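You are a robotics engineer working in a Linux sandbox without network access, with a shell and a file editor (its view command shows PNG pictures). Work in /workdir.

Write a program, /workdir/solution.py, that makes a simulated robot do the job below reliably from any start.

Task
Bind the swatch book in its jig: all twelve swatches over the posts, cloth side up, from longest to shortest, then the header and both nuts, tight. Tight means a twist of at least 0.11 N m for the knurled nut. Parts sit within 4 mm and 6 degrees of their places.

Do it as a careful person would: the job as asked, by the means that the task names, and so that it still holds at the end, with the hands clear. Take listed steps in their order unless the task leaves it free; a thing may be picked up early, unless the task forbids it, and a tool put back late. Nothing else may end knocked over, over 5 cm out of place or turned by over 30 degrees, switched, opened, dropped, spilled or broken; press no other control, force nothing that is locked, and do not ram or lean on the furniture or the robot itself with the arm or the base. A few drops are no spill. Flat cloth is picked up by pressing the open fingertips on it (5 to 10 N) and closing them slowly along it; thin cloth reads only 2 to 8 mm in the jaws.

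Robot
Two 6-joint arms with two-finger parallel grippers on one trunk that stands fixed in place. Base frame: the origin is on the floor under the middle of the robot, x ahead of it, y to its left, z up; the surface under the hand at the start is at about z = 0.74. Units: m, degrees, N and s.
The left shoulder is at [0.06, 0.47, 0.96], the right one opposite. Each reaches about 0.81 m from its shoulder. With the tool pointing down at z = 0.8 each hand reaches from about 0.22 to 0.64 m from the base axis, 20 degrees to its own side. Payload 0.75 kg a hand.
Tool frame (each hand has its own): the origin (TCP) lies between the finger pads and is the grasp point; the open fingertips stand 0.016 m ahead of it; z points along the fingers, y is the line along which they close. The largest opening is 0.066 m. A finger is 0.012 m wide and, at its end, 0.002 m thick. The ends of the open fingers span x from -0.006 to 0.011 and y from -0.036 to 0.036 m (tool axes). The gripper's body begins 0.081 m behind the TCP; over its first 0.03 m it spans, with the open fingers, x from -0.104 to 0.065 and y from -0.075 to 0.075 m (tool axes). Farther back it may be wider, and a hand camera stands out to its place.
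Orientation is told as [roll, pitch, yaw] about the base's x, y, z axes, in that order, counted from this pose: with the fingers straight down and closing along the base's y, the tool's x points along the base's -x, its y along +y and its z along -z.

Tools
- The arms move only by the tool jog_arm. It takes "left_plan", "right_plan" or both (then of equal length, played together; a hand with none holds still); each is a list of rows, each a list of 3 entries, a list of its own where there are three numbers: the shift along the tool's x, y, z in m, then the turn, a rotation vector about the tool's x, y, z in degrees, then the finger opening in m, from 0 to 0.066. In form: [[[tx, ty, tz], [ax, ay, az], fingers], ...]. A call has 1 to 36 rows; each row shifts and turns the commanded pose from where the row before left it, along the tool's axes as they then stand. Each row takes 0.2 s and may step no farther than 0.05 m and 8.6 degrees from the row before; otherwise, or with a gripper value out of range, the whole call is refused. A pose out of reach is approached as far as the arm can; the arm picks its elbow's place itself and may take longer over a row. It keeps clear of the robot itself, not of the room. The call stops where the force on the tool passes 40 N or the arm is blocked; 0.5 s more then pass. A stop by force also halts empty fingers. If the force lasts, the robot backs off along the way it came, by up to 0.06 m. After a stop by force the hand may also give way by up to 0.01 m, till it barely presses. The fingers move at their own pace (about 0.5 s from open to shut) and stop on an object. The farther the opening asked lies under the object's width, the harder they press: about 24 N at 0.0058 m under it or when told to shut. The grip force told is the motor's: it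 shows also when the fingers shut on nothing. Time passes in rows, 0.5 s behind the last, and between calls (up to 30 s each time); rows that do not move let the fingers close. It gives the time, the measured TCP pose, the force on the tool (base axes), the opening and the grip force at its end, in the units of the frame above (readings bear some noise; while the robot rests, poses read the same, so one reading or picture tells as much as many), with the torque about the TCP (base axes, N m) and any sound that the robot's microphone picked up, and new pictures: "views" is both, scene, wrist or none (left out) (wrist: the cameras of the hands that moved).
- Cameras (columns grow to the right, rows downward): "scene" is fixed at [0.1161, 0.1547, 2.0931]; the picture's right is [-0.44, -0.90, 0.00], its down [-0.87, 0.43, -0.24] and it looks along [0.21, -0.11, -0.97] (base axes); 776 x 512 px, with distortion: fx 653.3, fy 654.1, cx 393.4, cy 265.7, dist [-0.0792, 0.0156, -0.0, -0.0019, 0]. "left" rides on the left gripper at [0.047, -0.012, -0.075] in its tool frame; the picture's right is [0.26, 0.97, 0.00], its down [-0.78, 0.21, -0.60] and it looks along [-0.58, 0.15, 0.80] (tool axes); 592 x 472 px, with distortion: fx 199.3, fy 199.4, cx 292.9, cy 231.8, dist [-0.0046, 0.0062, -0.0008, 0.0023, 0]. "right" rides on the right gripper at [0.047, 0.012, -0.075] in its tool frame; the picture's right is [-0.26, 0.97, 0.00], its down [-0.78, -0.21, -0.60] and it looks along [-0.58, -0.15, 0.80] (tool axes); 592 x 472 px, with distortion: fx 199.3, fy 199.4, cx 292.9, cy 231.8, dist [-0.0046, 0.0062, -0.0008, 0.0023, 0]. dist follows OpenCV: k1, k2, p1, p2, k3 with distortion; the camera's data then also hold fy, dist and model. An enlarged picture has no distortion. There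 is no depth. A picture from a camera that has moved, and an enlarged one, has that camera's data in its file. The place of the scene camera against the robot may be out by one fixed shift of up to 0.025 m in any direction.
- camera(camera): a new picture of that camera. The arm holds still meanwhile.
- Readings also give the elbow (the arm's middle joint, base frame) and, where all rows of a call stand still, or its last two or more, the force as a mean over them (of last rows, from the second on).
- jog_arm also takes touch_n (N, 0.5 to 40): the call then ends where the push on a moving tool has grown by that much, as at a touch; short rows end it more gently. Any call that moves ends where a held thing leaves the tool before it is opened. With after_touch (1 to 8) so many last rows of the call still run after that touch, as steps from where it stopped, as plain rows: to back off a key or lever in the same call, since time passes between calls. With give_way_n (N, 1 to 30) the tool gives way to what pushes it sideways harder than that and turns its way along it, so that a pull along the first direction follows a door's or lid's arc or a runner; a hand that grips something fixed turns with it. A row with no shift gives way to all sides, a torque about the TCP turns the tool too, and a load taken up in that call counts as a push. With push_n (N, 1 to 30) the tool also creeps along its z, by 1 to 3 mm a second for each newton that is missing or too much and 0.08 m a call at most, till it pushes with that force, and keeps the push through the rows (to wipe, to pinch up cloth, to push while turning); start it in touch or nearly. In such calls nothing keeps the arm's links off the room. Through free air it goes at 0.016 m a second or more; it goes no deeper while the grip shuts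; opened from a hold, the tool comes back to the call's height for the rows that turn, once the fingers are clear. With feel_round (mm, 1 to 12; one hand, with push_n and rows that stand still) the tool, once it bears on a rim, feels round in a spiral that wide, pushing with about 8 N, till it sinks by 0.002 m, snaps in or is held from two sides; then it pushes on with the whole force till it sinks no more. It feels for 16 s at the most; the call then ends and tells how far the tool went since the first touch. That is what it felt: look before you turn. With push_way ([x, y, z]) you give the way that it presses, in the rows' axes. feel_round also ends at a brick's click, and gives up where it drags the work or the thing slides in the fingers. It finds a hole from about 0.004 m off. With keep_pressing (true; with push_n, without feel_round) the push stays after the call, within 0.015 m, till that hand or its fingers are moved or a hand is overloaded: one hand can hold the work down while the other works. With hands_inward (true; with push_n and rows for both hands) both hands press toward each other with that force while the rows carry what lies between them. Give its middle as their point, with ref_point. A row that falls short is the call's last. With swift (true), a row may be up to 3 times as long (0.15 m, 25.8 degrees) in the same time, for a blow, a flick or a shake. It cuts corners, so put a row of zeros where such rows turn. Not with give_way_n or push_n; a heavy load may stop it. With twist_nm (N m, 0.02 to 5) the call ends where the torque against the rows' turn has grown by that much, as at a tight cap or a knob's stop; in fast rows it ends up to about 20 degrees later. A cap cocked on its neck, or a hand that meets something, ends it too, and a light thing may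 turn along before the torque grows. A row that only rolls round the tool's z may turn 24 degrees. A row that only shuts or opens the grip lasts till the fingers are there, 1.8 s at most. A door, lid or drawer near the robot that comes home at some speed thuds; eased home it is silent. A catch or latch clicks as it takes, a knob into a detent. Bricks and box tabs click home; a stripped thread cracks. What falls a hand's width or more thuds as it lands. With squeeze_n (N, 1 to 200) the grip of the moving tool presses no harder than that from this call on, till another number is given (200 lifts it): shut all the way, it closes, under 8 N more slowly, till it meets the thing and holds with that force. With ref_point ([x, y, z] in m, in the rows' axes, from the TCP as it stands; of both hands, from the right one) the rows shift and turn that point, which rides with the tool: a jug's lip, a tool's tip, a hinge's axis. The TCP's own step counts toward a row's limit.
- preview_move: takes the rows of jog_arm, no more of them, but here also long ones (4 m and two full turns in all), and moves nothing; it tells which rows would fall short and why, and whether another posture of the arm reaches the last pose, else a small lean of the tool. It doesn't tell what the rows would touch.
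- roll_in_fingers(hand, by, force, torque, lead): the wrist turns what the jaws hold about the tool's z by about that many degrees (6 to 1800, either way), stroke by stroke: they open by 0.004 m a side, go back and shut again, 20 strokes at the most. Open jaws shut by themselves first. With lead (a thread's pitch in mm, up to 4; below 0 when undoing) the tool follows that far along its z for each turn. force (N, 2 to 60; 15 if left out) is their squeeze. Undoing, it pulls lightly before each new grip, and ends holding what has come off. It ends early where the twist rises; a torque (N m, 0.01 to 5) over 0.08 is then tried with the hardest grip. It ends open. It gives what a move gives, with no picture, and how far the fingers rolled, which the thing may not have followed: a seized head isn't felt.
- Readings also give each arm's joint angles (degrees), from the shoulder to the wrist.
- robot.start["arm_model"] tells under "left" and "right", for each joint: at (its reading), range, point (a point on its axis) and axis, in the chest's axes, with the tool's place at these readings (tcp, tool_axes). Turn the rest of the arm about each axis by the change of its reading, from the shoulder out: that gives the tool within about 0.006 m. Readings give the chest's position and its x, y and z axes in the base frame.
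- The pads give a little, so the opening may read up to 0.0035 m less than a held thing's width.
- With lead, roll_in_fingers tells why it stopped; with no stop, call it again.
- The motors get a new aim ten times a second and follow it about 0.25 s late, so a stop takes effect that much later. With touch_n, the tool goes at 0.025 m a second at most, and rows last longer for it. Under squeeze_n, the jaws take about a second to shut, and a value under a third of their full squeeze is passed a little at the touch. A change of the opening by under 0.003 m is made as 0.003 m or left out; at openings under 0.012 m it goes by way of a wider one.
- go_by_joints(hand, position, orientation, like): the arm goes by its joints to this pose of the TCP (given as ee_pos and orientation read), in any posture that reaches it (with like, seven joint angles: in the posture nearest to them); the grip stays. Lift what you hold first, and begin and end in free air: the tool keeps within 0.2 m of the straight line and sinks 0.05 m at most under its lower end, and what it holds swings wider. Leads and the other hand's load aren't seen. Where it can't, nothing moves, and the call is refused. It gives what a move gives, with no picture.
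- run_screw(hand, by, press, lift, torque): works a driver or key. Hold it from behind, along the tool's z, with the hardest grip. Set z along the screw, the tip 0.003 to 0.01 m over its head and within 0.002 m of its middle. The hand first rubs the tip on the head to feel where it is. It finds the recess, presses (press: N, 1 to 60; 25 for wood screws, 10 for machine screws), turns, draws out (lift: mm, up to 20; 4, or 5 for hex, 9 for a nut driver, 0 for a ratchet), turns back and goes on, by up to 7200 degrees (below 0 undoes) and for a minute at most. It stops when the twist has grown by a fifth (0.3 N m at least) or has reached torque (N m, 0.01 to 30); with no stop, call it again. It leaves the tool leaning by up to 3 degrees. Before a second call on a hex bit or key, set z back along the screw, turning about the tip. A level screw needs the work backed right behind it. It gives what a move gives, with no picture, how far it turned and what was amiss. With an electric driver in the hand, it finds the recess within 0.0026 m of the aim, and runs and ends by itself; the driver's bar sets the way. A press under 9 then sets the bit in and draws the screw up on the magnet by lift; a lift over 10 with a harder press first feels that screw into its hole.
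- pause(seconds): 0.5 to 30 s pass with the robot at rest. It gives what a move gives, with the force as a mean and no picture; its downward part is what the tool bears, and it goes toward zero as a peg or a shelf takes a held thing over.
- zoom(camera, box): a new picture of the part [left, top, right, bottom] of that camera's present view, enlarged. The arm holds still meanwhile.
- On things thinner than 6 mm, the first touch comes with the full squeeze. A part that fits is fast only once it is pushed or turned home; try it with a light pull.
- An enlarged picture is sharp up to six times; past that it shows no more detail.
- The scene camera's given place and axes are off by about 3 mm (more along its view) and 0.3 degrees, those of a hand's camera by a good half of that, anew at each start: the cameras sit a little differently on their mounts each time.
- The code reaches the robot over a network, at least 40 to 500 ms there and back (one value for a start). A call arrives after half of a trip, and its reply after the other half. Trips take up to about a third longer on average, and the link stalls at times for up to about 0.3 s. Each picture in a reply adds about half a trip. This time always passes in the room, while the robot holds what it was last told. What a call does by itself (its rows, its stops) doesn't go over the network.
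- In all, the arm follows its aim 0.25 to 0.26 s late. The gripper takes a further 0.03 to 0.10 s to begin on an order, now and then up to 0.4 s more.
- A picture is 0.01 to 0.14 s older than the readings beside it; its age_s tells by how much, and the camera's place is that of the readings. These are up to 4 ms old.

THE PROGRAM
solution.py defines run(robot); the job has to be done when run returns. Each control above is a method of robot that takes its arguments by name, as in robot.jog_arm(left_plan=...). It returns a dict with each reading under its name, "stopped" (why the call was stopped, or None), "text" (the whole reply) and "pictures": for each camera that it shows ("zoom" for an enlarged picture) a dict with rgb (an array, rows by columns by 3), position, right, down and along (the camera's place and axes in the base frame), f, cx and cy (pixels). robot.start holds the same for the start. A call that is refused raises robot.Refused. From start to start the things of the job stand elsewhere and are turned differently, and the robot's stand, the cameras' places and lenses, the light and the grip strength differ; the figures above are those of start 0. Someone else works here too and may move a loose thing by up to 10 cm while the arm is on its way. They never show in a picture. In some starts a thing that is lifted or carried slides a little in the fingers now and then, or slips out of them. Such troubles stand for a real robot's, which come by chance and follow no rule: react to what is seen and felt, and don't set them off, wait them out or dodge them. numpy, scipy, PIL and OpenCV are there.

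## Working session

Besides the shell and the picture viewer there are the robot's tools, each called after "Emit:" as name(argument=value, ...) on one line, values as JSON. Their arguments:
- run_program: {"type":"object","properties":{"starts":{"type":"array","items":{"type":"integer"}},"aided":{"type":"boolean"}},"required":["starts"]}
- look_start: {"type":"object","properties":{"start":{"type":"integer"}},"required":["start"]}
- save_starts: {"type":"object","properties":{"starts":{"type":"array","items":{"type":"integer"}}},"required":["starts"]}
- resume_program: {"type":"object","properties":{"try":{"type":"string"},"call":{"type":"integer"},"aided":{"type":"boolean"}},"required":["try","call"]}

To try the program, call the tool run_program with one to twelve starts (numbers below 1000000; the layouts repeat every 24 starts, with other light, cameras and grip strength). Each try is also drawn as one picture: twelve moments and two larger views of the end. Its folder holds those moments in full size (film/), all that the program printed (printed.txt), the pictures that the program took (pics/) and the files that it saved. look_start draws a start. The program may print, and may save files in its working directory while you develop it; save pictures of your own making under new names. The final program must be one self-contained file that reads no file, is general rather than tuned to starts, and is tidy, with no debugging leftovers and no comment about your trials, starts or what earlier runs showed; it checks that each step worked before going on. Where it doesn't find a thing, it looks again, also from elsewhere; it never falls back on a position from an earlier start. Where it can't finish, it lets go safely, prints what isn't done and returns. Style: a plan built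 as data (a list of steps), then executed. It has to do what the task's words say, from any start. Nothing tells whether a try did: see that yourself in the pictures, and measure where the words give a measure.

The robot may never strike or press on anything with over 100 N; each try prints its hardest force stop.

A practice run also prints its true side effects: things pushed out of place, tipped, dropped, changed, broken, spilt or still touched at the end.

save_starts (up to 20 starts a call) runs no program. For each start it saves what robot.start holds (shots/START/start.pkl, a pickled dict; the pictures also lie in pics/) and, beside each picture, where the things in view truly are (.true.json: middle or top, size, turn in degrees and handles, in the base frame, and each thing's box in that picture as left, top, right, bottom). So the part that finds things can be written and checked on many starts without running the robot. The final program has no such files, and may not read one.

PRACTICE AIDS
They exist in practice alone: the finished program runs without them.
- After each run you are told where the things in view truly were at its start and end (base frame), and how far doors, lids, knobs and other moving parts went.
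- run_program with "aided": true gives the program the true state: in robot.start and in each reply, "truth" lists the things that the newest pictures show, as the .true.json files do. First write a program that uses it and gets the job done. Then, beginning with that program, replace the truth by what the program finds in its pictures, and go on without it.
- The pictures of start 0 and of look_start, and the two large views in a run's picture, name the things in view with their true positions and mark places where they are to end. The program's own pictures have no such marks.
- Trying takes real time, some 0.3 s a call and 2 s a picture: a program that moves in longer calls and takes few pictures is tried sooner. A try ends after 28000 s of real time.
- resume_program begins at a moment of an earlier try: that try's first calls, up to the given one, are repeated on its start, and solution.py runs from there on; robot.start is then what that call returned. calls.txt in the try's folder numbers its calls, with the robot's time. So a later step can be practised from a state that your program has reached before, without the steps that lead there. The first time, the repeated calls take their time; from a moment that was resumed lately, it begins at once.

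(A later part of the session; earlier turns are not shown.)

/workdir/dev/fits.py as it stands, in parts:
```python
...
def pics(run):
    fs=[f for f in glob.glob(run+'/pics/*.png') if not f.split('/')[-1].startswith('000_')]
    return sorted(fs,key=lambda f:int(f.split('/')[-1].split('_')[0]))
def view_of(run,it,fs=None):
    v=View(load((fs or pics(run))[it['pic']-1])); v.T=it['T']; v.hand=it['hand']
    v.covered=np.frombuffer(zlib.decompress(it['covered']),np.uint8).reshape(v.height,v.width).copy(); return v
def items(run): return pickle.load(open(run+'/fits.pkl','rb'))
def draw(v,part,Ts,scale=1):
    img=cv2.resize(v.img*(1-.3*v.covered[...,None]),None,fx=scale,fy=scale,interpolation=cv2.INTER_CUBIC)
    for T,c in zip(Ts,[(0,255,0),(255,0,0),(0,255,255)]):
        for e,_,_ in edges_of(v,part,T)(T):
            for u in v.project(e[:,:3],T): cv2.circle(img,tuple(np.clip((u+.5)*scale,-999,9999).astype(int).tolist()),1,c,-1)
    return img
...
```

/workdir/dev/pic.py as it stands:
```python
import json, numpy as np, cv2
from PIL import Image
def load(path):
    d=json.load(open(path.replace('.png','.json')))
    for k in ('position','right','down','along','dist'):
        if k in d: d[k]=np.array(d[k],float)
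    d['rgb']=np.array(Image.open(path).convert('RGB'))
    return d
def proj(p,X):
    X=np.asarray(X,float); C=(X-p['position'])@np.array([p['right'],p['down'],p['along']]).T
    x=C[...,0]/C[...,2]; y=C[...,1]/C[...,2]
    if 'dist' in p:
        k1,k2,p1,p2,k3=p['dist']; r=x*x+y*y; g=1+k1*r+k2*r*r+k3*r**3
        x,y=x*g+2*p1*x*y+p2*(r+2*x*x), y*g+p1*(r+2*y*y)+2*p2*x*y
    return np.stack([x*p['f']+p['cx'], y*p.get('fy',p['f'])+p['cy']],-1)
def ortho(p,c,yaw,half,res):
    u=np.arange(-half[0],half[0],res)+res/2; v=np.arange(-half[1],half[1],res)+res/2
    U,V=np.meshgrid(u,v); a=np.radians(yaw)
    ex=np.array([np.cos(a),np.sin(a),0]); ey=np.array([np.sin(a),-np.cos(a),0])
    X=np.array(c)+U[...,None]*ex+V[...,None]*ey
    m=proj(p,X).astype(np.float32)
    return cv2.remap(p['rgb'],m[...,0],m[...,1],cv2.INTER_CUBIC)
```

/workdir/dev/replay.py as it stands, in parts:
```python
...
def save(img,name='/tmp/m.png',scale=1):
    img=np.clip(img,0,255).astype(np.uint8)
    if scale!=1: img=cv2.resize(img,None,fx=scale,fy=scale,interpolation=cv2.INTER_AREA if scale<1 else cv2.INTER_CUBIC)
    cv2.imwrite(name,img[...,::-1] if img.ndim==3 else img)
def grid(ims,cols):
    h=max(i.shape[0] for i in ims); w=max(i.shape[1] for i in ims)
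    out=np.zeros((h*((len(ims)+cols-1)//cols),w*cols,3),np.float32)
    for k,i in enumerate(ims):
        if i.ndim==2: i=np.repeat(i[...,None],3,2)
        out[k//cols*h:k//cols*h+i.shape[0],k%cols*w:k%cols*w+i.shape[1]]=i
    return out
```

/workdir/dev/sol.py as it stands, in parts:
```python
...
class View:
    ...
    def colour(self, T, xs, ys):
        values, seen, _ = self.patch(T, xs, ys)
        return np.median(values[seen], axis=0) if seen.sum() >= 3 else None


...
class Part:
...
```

```bash
cd /workdir; ls runs | tail -8
```

```text
026_start22
026_start23
026_start5
026_start7
027_start51
027_start53
027_start54
027_start65
```

```bash
cd /workdir; for s in 53 65; do echo == $s; grep -n "TURN\|STEP\|TIGHTENED" runs/027_start$s/notes.txt | sed -n '/screw/,$p' | cut -c1-140 | awk '/tighten/{p=1} /screw/{p=0} p' ; done; ls runs/027_start53 | head -20
```

```text
== 53
546:553 t814 ==== STEP tighten the left nut 0
551:558 t820   TURN 28 of 28 0.2 free roll 0.029 [-0.7  1.6  1.2] 15.2
556:564 t829   TURN 28 of 28 0.2 free roll -0.008 [-0.6  0.6  1.4] 15.8
561:570 t837   TURN 27 of 28 0.2 free roll -0.049 [-0.4 -1.  -0.1] 16.0
565:575 t843   TURN 12 of 28 0.14 STIFF roll -0.045 [-1.8  0.6  0.3] 15.4
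571:584 t852   TURN 27 of 28 0.11 free roll -0.051 [ 0.3  0.6 -1.5] 16.0
575:589 t860   TURN 27 of 28 0.08 free roll -0.102 [-0.8  0.7  0.9] 16.0
578:591 t862   TIGHTENED 0.00014796362192666043
735:777 t1168 ==== STEP tighten the right nut 0
741:783 t1177   TURN 28 of 28 0.2 free roll -0.020 [-0.  -2.4  1.8] 15.6
747:790 t1186   TURN 28 of 28 0.2 free roll -0.030 [-0.7 -0.7 -0.8] 16.0
754:798 t1195   TURN 11 of 28 0.2 STIFF roll -0.038 [ 0.  -0.5  0. ] 15.6
761:808 t1208   TURN 28 of 28 0.14 free roll -0.058 [-0.6 -1.9  0.5] 16.0
765:813 t1214   TURN 13 of 28 0.11 STIFF roll 0.003 [ 1.5 -0.5  0.2] 15.6
771:822 t1224   TURN 28 of 28 0.08 free roll -0.051 [-0.8 -2.3  0.4] 16.0
774:834 t1234 ==== STEP tighten the right nut 1
780:840 t1252   TURN 27 of 28 0.2 free roll -0.150 [-1.2  0.1 -0.8] 16.0
786:847 t1260   TURN 27 of 28 0.2 free roll -0.112 [-1.3 -0.6  1.3] 15.8
790:852 t1269   TURN 27 of 28 0.2 free roll -0.143 [-0.4 -0.7 -0. ] 15.8
794:857 t1277   TURN 27 of 28 0.14 free roll -0.102 [-0.  -1.1  0.7] 15.8
798:862 t1285   TURN 27 of 28 0.11 free roll -0.158 [-0.7 -1.  -0.6] 15.8
802:867 t1290   TURN 2 of 28 0.08 STIFF roll 0.059 [-0.3  0.9 -0. ] 16.0
805:869 t1292   TIGHTENED -8.46761738761137e-05
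806:869 t1292 ==== STEP retighten the left nut 0
812:877 t1301   TURN 28 of 28 0.2 free roll -0.085 [ 0.1 -0.9  1. ] 15.8
816:882 t1308   TURN 12 of 28 0.14 STIFF roll -0.020 [ 0.2  0.  -0.2] 15.4
822:891 t1318   TURN 27 of 28 0.11 free roll -0.142 [-0.1 -0.6 -0.3] 15.8
828:898 t1327   TURN 27 of 28 0.08 free roll -0.182 [ 0.5 -0.6  0.2] 15.8
831:900 t1328   TIGHTENED 0.0007038494061554247
832:900 t1328 ==== STEP check the book 0
833:908 t1334 ==== STEP take the hands clear 0
== 65
585:647 t976 ==== STEP tighten the left nut 0
590:652 t983   TURN 28 of 28 0.2 free roll -0.019 [-1.1 -1.6  0.9] 15.6
594:657 t988   TURN 8 of 28 0.2 STIFF roll -0.009 [-0.1 -0.   0.2] 15.6
601:667 t998   TURN 11 of 28 0.2 STIFF roll -0.057 [-0.   0.7 -0.5] 15.6
608:677 t1008   TURN 5 of 28 0.14 STIFF roll 0.072 [-0.3  0.4 -0.7] 15.6
615:687 t1019   TURN 27 of 28 0.11 free roll -0.089 [-1.2 -1.4 -0.3] 16.0
620:693 t1025   TURN 5 of 28 0.08 STIFF roll 0.067 [-0.1  0.2 -0.1] 15.6
623:695 t1026   TIGHTENED -0.0005872348776308697
744:839 t1296 ==== STEP tighten the right nut 0
750:845 t1306   TURN 27 of 28 0.2 free roll -0.142 [-0.7 -1.7  0.9] 15.6
754:850 t1313   TURN 27 of 28 0.2 free roll -0.105 [-0.6 -0.6 -1.2] 15.6
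758:855 t1320   TURN 27 of 28 0.2 free roll -0.165 [-0.1 -0.7  0.5] 15.6
762:860 t1327   TURN 27 of 28 0.14 free roll -0.132 [-0.5 -0.8 -0.8] 15.6
768:867 t1335   TURN 23 of 28 0.11 STIFF roll -0.069 [ 0.5 -1.3  0.4] 15.6
774:876 t1344   TURN 2 of 28 0.08 STIFF roll -0.010 [-0.4  1.8 -0.3] 16.0
777:878 t1345   TIGHTENED -1.7890443655965704e-06
778:878 t1345 ==== STEP retighten the left nut 0
786:888 t1357   TURN 27 of 28 0.2 free roll -0.099 [-1.  -1.1 -1.1] 16.0
791:894 t1364   TURN 13 of 28 0.14 STIFF roll -0.026 [0.9 0.2 1.2] 15.6
798:904 t1375   TURN 27 of 28 0.11 free roll -0.094 [-1.2 -0.2 -2.1] 16.0
802:909 t1381   TURN 12 of 28 0.08 STIFF roll 0.045 [ 0.3 -0.3  0.3] 15.6
805:911 t1382   TIGHTENED -0.0010317516969697155
806:911 t1382 ==== STEP check the book 0
807:921 t1390 ==== STEP take the hands clear 0
calls.txt
film
film.png
fits.pkl
log.pkl
notes.txt
pics
printed.txt
solution.py
state_391.bin
state_411.bin
state_54.bin
state_553.bin
state_591.bin
state_777.bin
```

```bash
cd /workdir; for s in 53 65; do echo == $s; grep  "TURN\|STEP\|NUT " runs/027_start$s/notes.txt | sed -n '/screw the left/,/screw the right/p' | tail -32 | cut -c1-190 ; done
```

```text
== 53
506 t746   NUT [ 0.7 -0.7  1. ] to go 1.1 [1. 1.] [1.   0.96] ([0.527, 0.041, 0.833], 155.0, 0)
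508 t753   TURN 121 of 120 0.06 free roll 0.059 [-0.6  1.1 -0.6] 15.6
511 t759   NUT [-1.3 -1.5  1.6] to go 0.7 [1. 1.] [0.96 0.96] ([0.527, 0.041, 0.833], 38.0, 0)
515 t767   TURN 120 of 120 0.06 free roll 0.005 [1.7 1.8 0.7] 16.0
518 t772   NUT [-1. -0.  1.] to go 0.4 [1. 1.] [0.92 0.89] ([0.527, 0.041, 0.833], -80.0, 0)
521 t776   TURN 41 of 40 0.06 free roll 0.045 [0.2 1.9 0.3] 16.0
524 t779   NUT [ 0.3 -0.3  0.3] to go 0.3 [1. 1.] [1.   0.93] ([0.527, 0.041, 0.833], -120.0, 0)
527 t783   TURN 40 of 40 0.06 free roll 0.147 [ 0.4 -0.7  1.4] 15.8
530 t787   NUT [-0.8  0.1  0.7] to go 0.2 [1. 1.] [1.   0.89] ([0.527, 0.041, 0.833], -163.0, 0)
532 t791   TURN 41 of 40 0.06 free roll 0.118 [ 0.9  0.5 -0.7] 15.6
535 t794   NUT [-0.8 -0.1  0.7] to go 0.1 [1. 1.] [0.96 0.86] ([0.527, 0.041, 0.832], 155.0, 0)
537 t798   TURN 39 of 40 0.06 free roll -0.077 [0.  1.5 0.2] 15.4
540 t802   NUT [ 0.9 -0.6 -0.1] to go -0.0 [1. 1.] [0.92 0.93] ([0.527, 0.041, 0.832], 120.0, 0)
543 t805   TURN 7 of 40 0.06 STIFF roll 0.066 [-1.1 -0.   0.2] 15.6
548 t810   NUT [-0.2 -0.4  0.6] to go -0.1 [1. 1.] [0.96 0.93] ([0.527, 0.041, 0.832], 113.0, 0)
550 t811   NUT [-0.7 -0.3  0.5] to go -0.1 [1. 1.] [0.92 0.89] ([0.527, 0.041, 0.832], 113.0, 0)
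553 t814 ==== STEP tighten the left nut 0
555 t815   NUT [-0.5 -0.2  0.4] to go -0.1 [1. 1.] [0.92 0.79] ([0.527, 0.041, 0.832], 113.0, 0)
558 t820   TURN 28 of 28 0.2 free roll 0.029 [-0.7  1.6  1.2] 15.2
561 t824   NUT [ 0.6 -0.6  0.1] to go -0.1 [1. 1.] [1.   0.96] ([0.528, 0.04, 0.832], 111.0, 0)
564 t829   TURN 28 of 28 0.2 free roll -0.008 [-0.6  0.6  1.4] 15.8
567 t832   NUT [ 0.7 -0.7  0. ] to go -0.2 [1. 1.] [0.96 0.93] ([0.528, 0.039, 0.832], 109.0, 0)
570 t837   TURN 27 of 28 0.2 free roll -0.049 [-0.4 -1.  -0.1] 16.0
573 t840   NUT [-0.3 -0.3  0.5] to go -0.3 [1. 1.] [1.   0.89] ([0.528, 0.039, 0.832], 105.0, 0)
575 t843   TURN 12 of 28 0.14 STIFF roll -0.045 [-1.8  0.6  0.3] 15.4
580 t847   NUT [-0.5 -0.3  0.7] to go -0.3 [1. 1.] [1.   0.89] ([0.528, 0.039, 0.832], 106.0, 0)
582 t848   NUT [-0.3 -0.3  0.5] to go -0.3 [1. 1.] [1.   0.93] ([0.528, 0.039, 0.832], 106.0, 0)
584 t852   TURN 27 of 28 0.11 free roll -0.051 [ 0.3  0.6 -1.5] 16.0
587 t855   NUT [ 0.8 -0.7  0.1] to go -0.4 [1. 1.] [0.96 0.96] ([0.528, 0.039, 0.832], 105.0, 0)
589 t860   TURN 27 of 28 0.08 free roll -0.102 [-0.8  0.7  0.9] 16.0
591 t862   NUT [ 0.4 -0.7  0.1] to go -0.5 [1. 1.] [0.88 0.96] ([0.529, 0.039, 0.832], 104.0, 0)
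591 t862 ==== STEP screw the right nut down 0
== 65
611 t930   NUT [ 0.6 -0.5  0.5] to go 0.7 [1. 1.] [1.   0.96] ([0.579, 0.141, 0.833], -91.0, 0)
613 t936   TURN 120 of 120 0.06 free roll 0.028 [-0.2 -1.6 -0.7] 15.6
616 t940   NUT [0.  0.3 0.4] to go 0.4 [1. 1.] [1.   0.89] ([0.579, 0.14, 0.833], 152.0, 0)
618 t944   TURN 41 of 40 0.06 free roll 0.074 [ 0.3 -1.6 -0.3] 16.0
621 t947   NUT [ 0.  -0.4  0.3] to go 0.3 [1. 1.] [1.   0.82] ([0.579, 0.14, 0.833], 112.0, 0)
623 t950   TURN 40 of 40 0.06 free roll 0.085 [ 0.2 -1.2  0.7] 16.0
626 t953   NUT [ 0.1 -0.4  0.2] to go 0.2 [1. 1.] [1.   0.93] ([0.579, 0.14, 0.833], 71.0, 0)
628 t957   TURN 40 of 40 0.06 free roll 0.085 [-0.3 -1.5  0.7] 15.6
631 t960   NUT [ 0.3 -0.8 -0. ] to go 0.1 [1. 1.] [1.   0.89] ([0.579, 0.139, 0.832], 30.0, 0)
633 t963   TURN 40 of 40 0.06 free roll -0.042 [ 0.1 -1.6 -0.1] 15.6
636 t966   NUT [ 0.5 -0.8 -0.1] to go -0.0 [1. 1.] [1.   0.86] ([0.579, 0.139, 0.832], -11.0, 0)
638 t968   TURN 1 of 40 0.06 STIFF roll -0.062 [1.  0.1 0.9] 15.6
643 t972   NUT [-1.1 -0.7  1.4] to go -0.0 [1. 1.] [1.   0.71] ([0.579, 0.14, 0.832], -13.0, 0)
645 t974   NUT [-1.2 -0.7  1.1] to go -0.0 [1. 1.] [0.92 0.5 ] ([0.579, 0.14, 0.832], -13.0, 0)
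647 t976 ==== STEP tighten the left nut 0
649 t977   NUT [ 0.3 -0.8  0.1] to go -0.0 [1. 1.] [1.   0.93] ([0.579, 0.14, 0.832], -13.0, 0)
652 t983   TURN 28 of 28 0.2 free roll -0.019 [-1.1 -1.6  0.9] 15.6
655 t985   NUT [ 0.6 -0.9 -0.2] to go -0.1 [1. 1.] [0.96 0.93] ([0.578, 0.139, 0.832], -22.0, 0)
657 t988   TURN 8 of 28 0.2 STIFF roll -0.009 [-0.1 -0.   0.2] 15.6
662 t992   NUT [-0.9 -0.7  1.1] to go -0.1 [1. 1.] [0.96 0.79] ([0.578, 0.14, 0.832], -22.0, 0)
664 t994   NUT [ 0.5 -0.9 -0. ] to go -0.1 [1. 1.] [0.96 0.96] ([0.578, 0.14, 0.832], -22.0, 0)
667 t998   TURN 11 of 28 0.2 STIFF roll -0.057 [-0.   0.7 -0.5] 15.6
672 t1003   NUT [-1.2 -0.7  1.3] to go -0.2 [1. 1.] [0.96 0.79] ([0.579, 0.14, 0.832], -23.0, 0)
674 t1004   NUT [ 0.4 -1.   0. ] to go -0.2 [1. 1.] [0.96 1.  ] ([0.579, 0.14, 0.832], -23.0, 0)
677 t1008   TURN 5 of 28 0.14 STIFF roll 0.072 [-0.3  0.4 -0.7] 15.6
682 t1012   NUT [-0.9 -0.7  1.1] to go -0.2 [1. 1.] [0.96 0.82] ([0.578, 0.141, 0.832], -22.0, 0)
684 t1014   NUT [ 0.3 -0.9  0.1] to go -0.2 [1. 1.] [0.96 0.86] ([0.578, 0.141, 0.832], -22.0, 0)
687 t1019   TURN 27 of 28 0.11 free roll -0.089 [-1.2 -1.4 -0.3] 16.0
690 t1022   NUT [ 0.4 -1.  -0.1] to go -0.3 [1. 1.] [1.   0.96] ([0.578, 0.139, 0.832], -24.0, 0)
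693 t1025   TURN 5 of 28 0.08 STIFF roll 0.067 [-0.1  0.2 -0.1] 15.6
695 t1026   NUT [ 1.  -1.8 -0.6] to go -0.3 [1. 1.] [0.92 0.96] ([0.579, 0.14, 0.832], -23.0, 0)
695 t1026 ==== STEP screw the right nut down 0
```

```bash
cd /workdir; grep -n "!!!!" -B12 -A25 runs/027_start54/notes.txt | cut -c1-200 | head -120
```

```text
436-461 t618 ==== STEP put the header over the posts 0
437-461 t618 == LEG the header left cost 0.8 lean 15 [300.2  26.5 750. ] yaw -137.5 tilt [-0.   0.1] 
438-463 t625   refit the header [-0.4  0.5 -1.3] [ 0.  -0.1 -0. ] [1. 1.] [1. 1.]
439-464 t627   down [ 3.1 -1.3  0.5] [ 0.1  0.3 -0.2] [ 1.2  2.9 -1.3]
440-465 t627   refit the header [-0.1 -0.1  0.2] [-0.  -0.  -0.2] [1. 1.] [1. 1.]
441-466 t628   down [ 1.4 -0.2 -4.1] [ 0.1  0.1 -0.5] [1.7 1.8 3.6]
442-467 t629   grip 57.2 22.6 [2.7 0.5 3.5]
443-469 t630   inspect [1.3 0.1 1.2] [-0.1  0.1 -0.3] [1.   0.77] [1.   0.88] at [302.   25.1 779.1] yaw -137.9 tilt [-0.4 -0.2]
444-472 t637   inspect [-0.1  0.  -0. ] [0.1 0.1 0.1] [1.   0.79] [1. 1.] at [493.3  64.1 832.1] yaw 0.3 tilt [ 0.4 -0.3]
445-472 t637    post score 1.45 fall 13
446-472 t637    post score 1.47 fall 9
447-472 t637   posts None
448:472 t637 !!!! Trouble('the posts are not to be seen')
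449-485 t652 ==== STEP put the header over the posts 1
450-494 t667   stack the header [ 2.2  1.1 -2.7] [-0.8 -0.3 -0.8] [1. 1.] [0.25 0.23]
451-494 t667   stack the header [-1.9  1.5  2.1] [ 3.1 -5.4  0.1] [1. 1.] [0.38 0.18]
452-494 t667   stack the header [-2.2 -3.6  4.8] [  0.4 -14.5   0.8] [1. 1.] [0.33 0.14]
453-494 t667   stack the header [-3.8  0.8 11.7] [-0.4  1.2  0.5] [1. 1.] [0.25 0.08]
454-494 t667   stack the header [-2.6  0.2  7.6] [ -0.4 -15.8  -0.8] [1. 1.] [0.38 0.09]
455-494 t667   stack the header [-1.1 -1.6 19.7] [ 0.3 -1.5  0.5] [1. 1.] [0.   0.27]
456-494 t667   stack the header [ 0.9 -2.5 20.3] [  0.  -10.7   0.4] [1. 1.] [0.   0.27]
457:504 t684 !!!! Trouble('no hand can bring the header to the posts')
458-514 t693 ==== STEP put the header over the posts 2
459-523 t707   stack the header [ 2.3 -0.6 -3.4] [-0.5 -0.3  0.1] [1. 1.] [0.46 0.2 ]
460-523 t707   stack the header [0.2 1.2 0.9] [-0.4 -1.1 -0.8] [1. 1.] [0.5  0.23]
461-523 t707   stack the header [-1.5 -4.1  2.7] [-0.3 -9.8  1.5] [1. 1.] [0.21 0.15]
462-523 t707   stack the header [-3.2  0.3 10.8] [-0.6  3.4  1.2] [1. 1.] [0.25 0.06]
463-523 t707   stack the header [-2.8 -0.5  7.8] [  0.2 -13.7  -0.6] [1. 1.] [0.29 0.11]
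464-523 t707   stack the header [-0.4 -1.5 20.2] [-0.4 -3.4  0.1] [1. 1.] [0.   0.29]
465-523 t707   stack the header [ 2.3  1.9 20.2] [ -0.5 -15.4   0.1] [1. 1.] [0.   0.27]
466:533 t724 !!!! Trouble('no hand can bring the header to the posts')
467-543 t732 ==== STEP put the header over the posts 3
468-552 t748   stack the header [ 1.7  0.6 -1.2] [ 0.  -0.3 -0.5] [1. 1.] [0.46 0.2 ]
469-552 t748   stack the header [ 1.2 -4.2 -0.6] [0.  0.1 0.3] [1. 1.] [0.42 0.23]
470-552 t748   stack the header [0.2 0.8 3.7] [  2.9 -13.9   1.7] [1. 1.] [0.29 0.21]
471-552 t748   stack the header [-1.1  0.2  8.2] [-1.6 -1.6  2.2] [1. 1.] [0.21 0.08]
472-552 t748   stack the header [-2.  -0.5  7.8] [ 1.5 -9.7  0.9] [1. 1.] [0.29 0.11]
473-552 t748   stack the header [ 0.5  1.6 19.3] [0.2 0.8 0.5] [1. 1.] [0.   0.27]
474-552 t748   stack the header [ 2.1  1.2 21.4] [  0.1 -10.6   0.4] [1. 1.] [0.   0.29]
475:562 t765 !!!! Trouble('no hand can bring the header to the posts')
476-572 t774 ==== STEP put the header over the posts 4
477-581 t790   stack the header [ 1.4  0.8 -1.3] [-0.8 -0.7 -0.6] [1. 1.] [0.38 0.18]
478-581 t790   stack the header [-1.3  0.2  7.7] [0.4 3.8 1.2] [1. 1.] [0.38 0.06]
479-581 t790   stack the header [0.3 1.  2.7] [  1.4 -16.3   1.8] [1. 1.] [0.38 0.17]
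480-581 t790   stack the header [-0.8 -0.2  9. ] [ 0.1 -2.2  0.1] [1. 1.] [0.29 0.05]
481-581 t790   stack the header [-3.2 -0.2  8.3] [  0.1 -11.3  -0.1] [1. 1.] [0.38 0.05]
482-581 t790   stack the header [-0.1  1.3 19.4] [-0.2 -3.9  0.2] [1. 1.] [0.   0.27]
483-581 t790   stack the header [ 2.3  0.6 19.9] [ -0.4 -16.4   0.1] [1. 1.] [0.04 0.32]
484:591 t807 !!!! Trouble('no hand can bring the header to the posts')
485-591 t807 ==== STEP take the hands clear 0
```

```bash
cd /workdir; grep -n "!!!!" -B8 -A3 runs/027_start53/notes.txt | cut -c1-200 | head -60; cat dev/fits.py; cat dev/replay.py
```

```text
765-813 t1214   TURN 13 of 28 0.11 STIFF roll 0.003 [ 1.5 -0.5  0.2] 15.6
766-818 t1218   header [0.4 1.4 0.5] [-0.  -0.2 -0.4] [0.   0.71] [0. 1.]
767-818 t1218   NUT [ 1.2 -1.  -0. ] to go -0.6 [1. 1.] [1. 1.] ([0.529, 0.0, 0.832], -117.0, 0)
768-820 t1220   header [0.3 1.1 0.4] [-0.  -0.2 -0.4] [0.   0.71] [0. 1.]
769-820 t1220   NUT [ 1.5 -1.  -0.1] to go -0.6 [1. 1.] [1. 1.] ([0.529, 0.0, 0.832], -117.0, 0)
770-820 t1220    settle 0 [ 0.1 -1.3  0.2] 0.1
771-822 t1224   TURN 28 of 28 0.08 free roll -0.051 [-0.8 -2.3  0.4] 16.0
772-824 t1226   header [0.5 0.1 0.6] [ 0.2 -0.1 -1.4] [0.   0.68] [0.   0.58]
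773:824 t1226 !!!! Trouble('the header is not to be seen')
774-834 t1234 ==== STEP tighten the right nut 1
775-836 t1246   header [0.2 0.  0.4] [-0.  -0.2 -1.4] [0.  0.7] [0. 1.]
776-836 t1246   NUT [ 1.1 -1.   0. ] to go -0.7 [1. 1.] [0.92 1.  ] ([0.528, -0.001, 0.832], -119.0, 0)
import sys; sys.path.insert(0,'/workdir/dev')
from replay import *
import zlib, sol
def pics(run):
    fs=[f for f in glob.glob(run+'/pics/*.png') if not f.split('/')[-1].startswith('000_')]
    return sorted(fs,key=lambda f:int(f.split('/')[-1].split('_')[0]))
def view_of(run,it,fs=None):
    v=View(load((fs or pics(run))[it['pic']-1])); v.T=it['T']; v.hand=it['hand']
    v.covered=np.frombuffer(zlib.decompress(it['covered']),np.uint8).reshape(v.height,v.width).copy(); return v
def items(run): return pickle.load(open(run+'/fits.pkl','rb'))
def draw(v,part,Ts,scale=1):
    img=cv2.resize(v.img*(1-.3*v.covered[...,None]),None,fx=scale,fy=scale,interpolation=cv2.INTER_CUBIC)
    for T,c in zip(Ts,[(0,255,0),(255,0,0),(0,255,255)]):
        for e,_,_ in edges_of(v,part,T)(T):
            for u in v.project(e[:,:3],T): cv2.circle(img,tuple(np.clip((u+.5)*scale,-999,9999).astype(int).tolist()),1,c,-1)
    return img
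def state(run,n):
    import base64
    return thaw(None, base64.b64encode(open(f'{run}/state_{n}.bin','rb').read()))
def heightpic(tb,v,part=None,box=(.2,.72,-.2,.35),scale=1):
    xs,ys=np.arange(box[0],box[1],CELL),np.arange(box[2],box[3],CELL)
    im=v.patch(shift(z=TABLE),xs,ys)[0]; pts=v.patch(shift(z=TABLE),xs,ys)[2]
    h=np.clip((tb.heights(part)[cells(pts)]-TABLE)/.025,0,1)
    im2=im*.6; im2[...,2]+=h*150
    return np.hstack([im[::-1,::-1],im2[::-1,::-1]])
def surveys(run): return [int(f.split('/')[-1].split('_')[0]) for f in pics(run) if 'scene' in f]
import sys, glob, json, pickle
sys.path.insert(0,'/workdir/dev')
from pic import load
from sol import *
np.set_printoptions(precision=2, suppress=True, linewidth=200)
class Fake:
    """replays the pictures of a run in order"""
    def __init__(s, run, first=1):
        s.fs=[f for f in sorted(glob.glob(run+'/pics/*.png')) if int(f.split('/')[-1].split('_')[0])>=first]; s.fs.sort(key=lambda f:int(f.split('/')[-1].split('_')[0]))
    def camera(s,camera): return {'pictures':{camera:load(s.fs.pop(0))}}
    def zoom(s,camera,box): return {'pictures':{'zoom':load(s.fs.pop(0))}}
def truth(s):
    return json.load(open(f'/workdir/shots/{s%24}/pics/000_scene.true.json'))['things']
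def true_pose(t):
    T=level(*t['centre'][:2],t['foot_top_z'][1],np.radians(t['yaw']+90))
    return T if 'nut' in t['name'] else T@shift(t['size'][1]/2-.012)
SURVEYS=sorted(glob.glob('/workdir/runs/01[01]_start*'))
def num(run): return int(run.split('start')[1].split('/')[0])
def save(img,name='/tmp/m.png',scale=1):
    img=np.clip(img,0,255).astype(np.uint8)
    if scale!=1: img=cv2.resize(img,None,fx=scale,fy=scale,interpolation=cv2.INTER_AREA if scale<1 else cv2.INTER_CUBIC)
    cv2.imwrite(name,img[...,::-1] if img.ndim==3 else img)
def grid(ims,cols):
    h=max(i.shape[0] for i in ims); w=max(i.shape[1] for i in ims)
    out=np.zeros((h*((len(ims)+cols-1)//cols),w*cols,3),np.float32)
    for k,i in enumerate(ims):
        if i.ndim==2: i=np.repeat(i[...,None],3,2)
        out[k//cols*h:k//cols*h+i.shape[0],k%cols*w:k%cols*w+i.shape[1]]=i
    return out
```

```bash
cd /workdir; cat > /tmp/h.py <<'EOF'
import sys; sys.path.insert(0,'/workdir/dev')
from fits import *
run='runs/027_start53'; fs=pics(run)
out=[]
for it in items(run):
    if it['name']=='locate' and it['n'] in (820,824) and it['part'][0]=='header':
        v=view_of(run,it,fs); part=Part(*it['part'])
        out.append(draw(v,part,[it['a'][0],it['result']]))
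        print(it['n'], v.colour(it['a'][0], np.linspace(-0.008, 0.009, 7), np.linspace(-0.013, 0.013, 9)))
save(grid(out,2))
EOF
python3 /tmp/h.py
```

```text
820 [49.56 47.   55.07]
824 [44.23 42.21 48.63]
```

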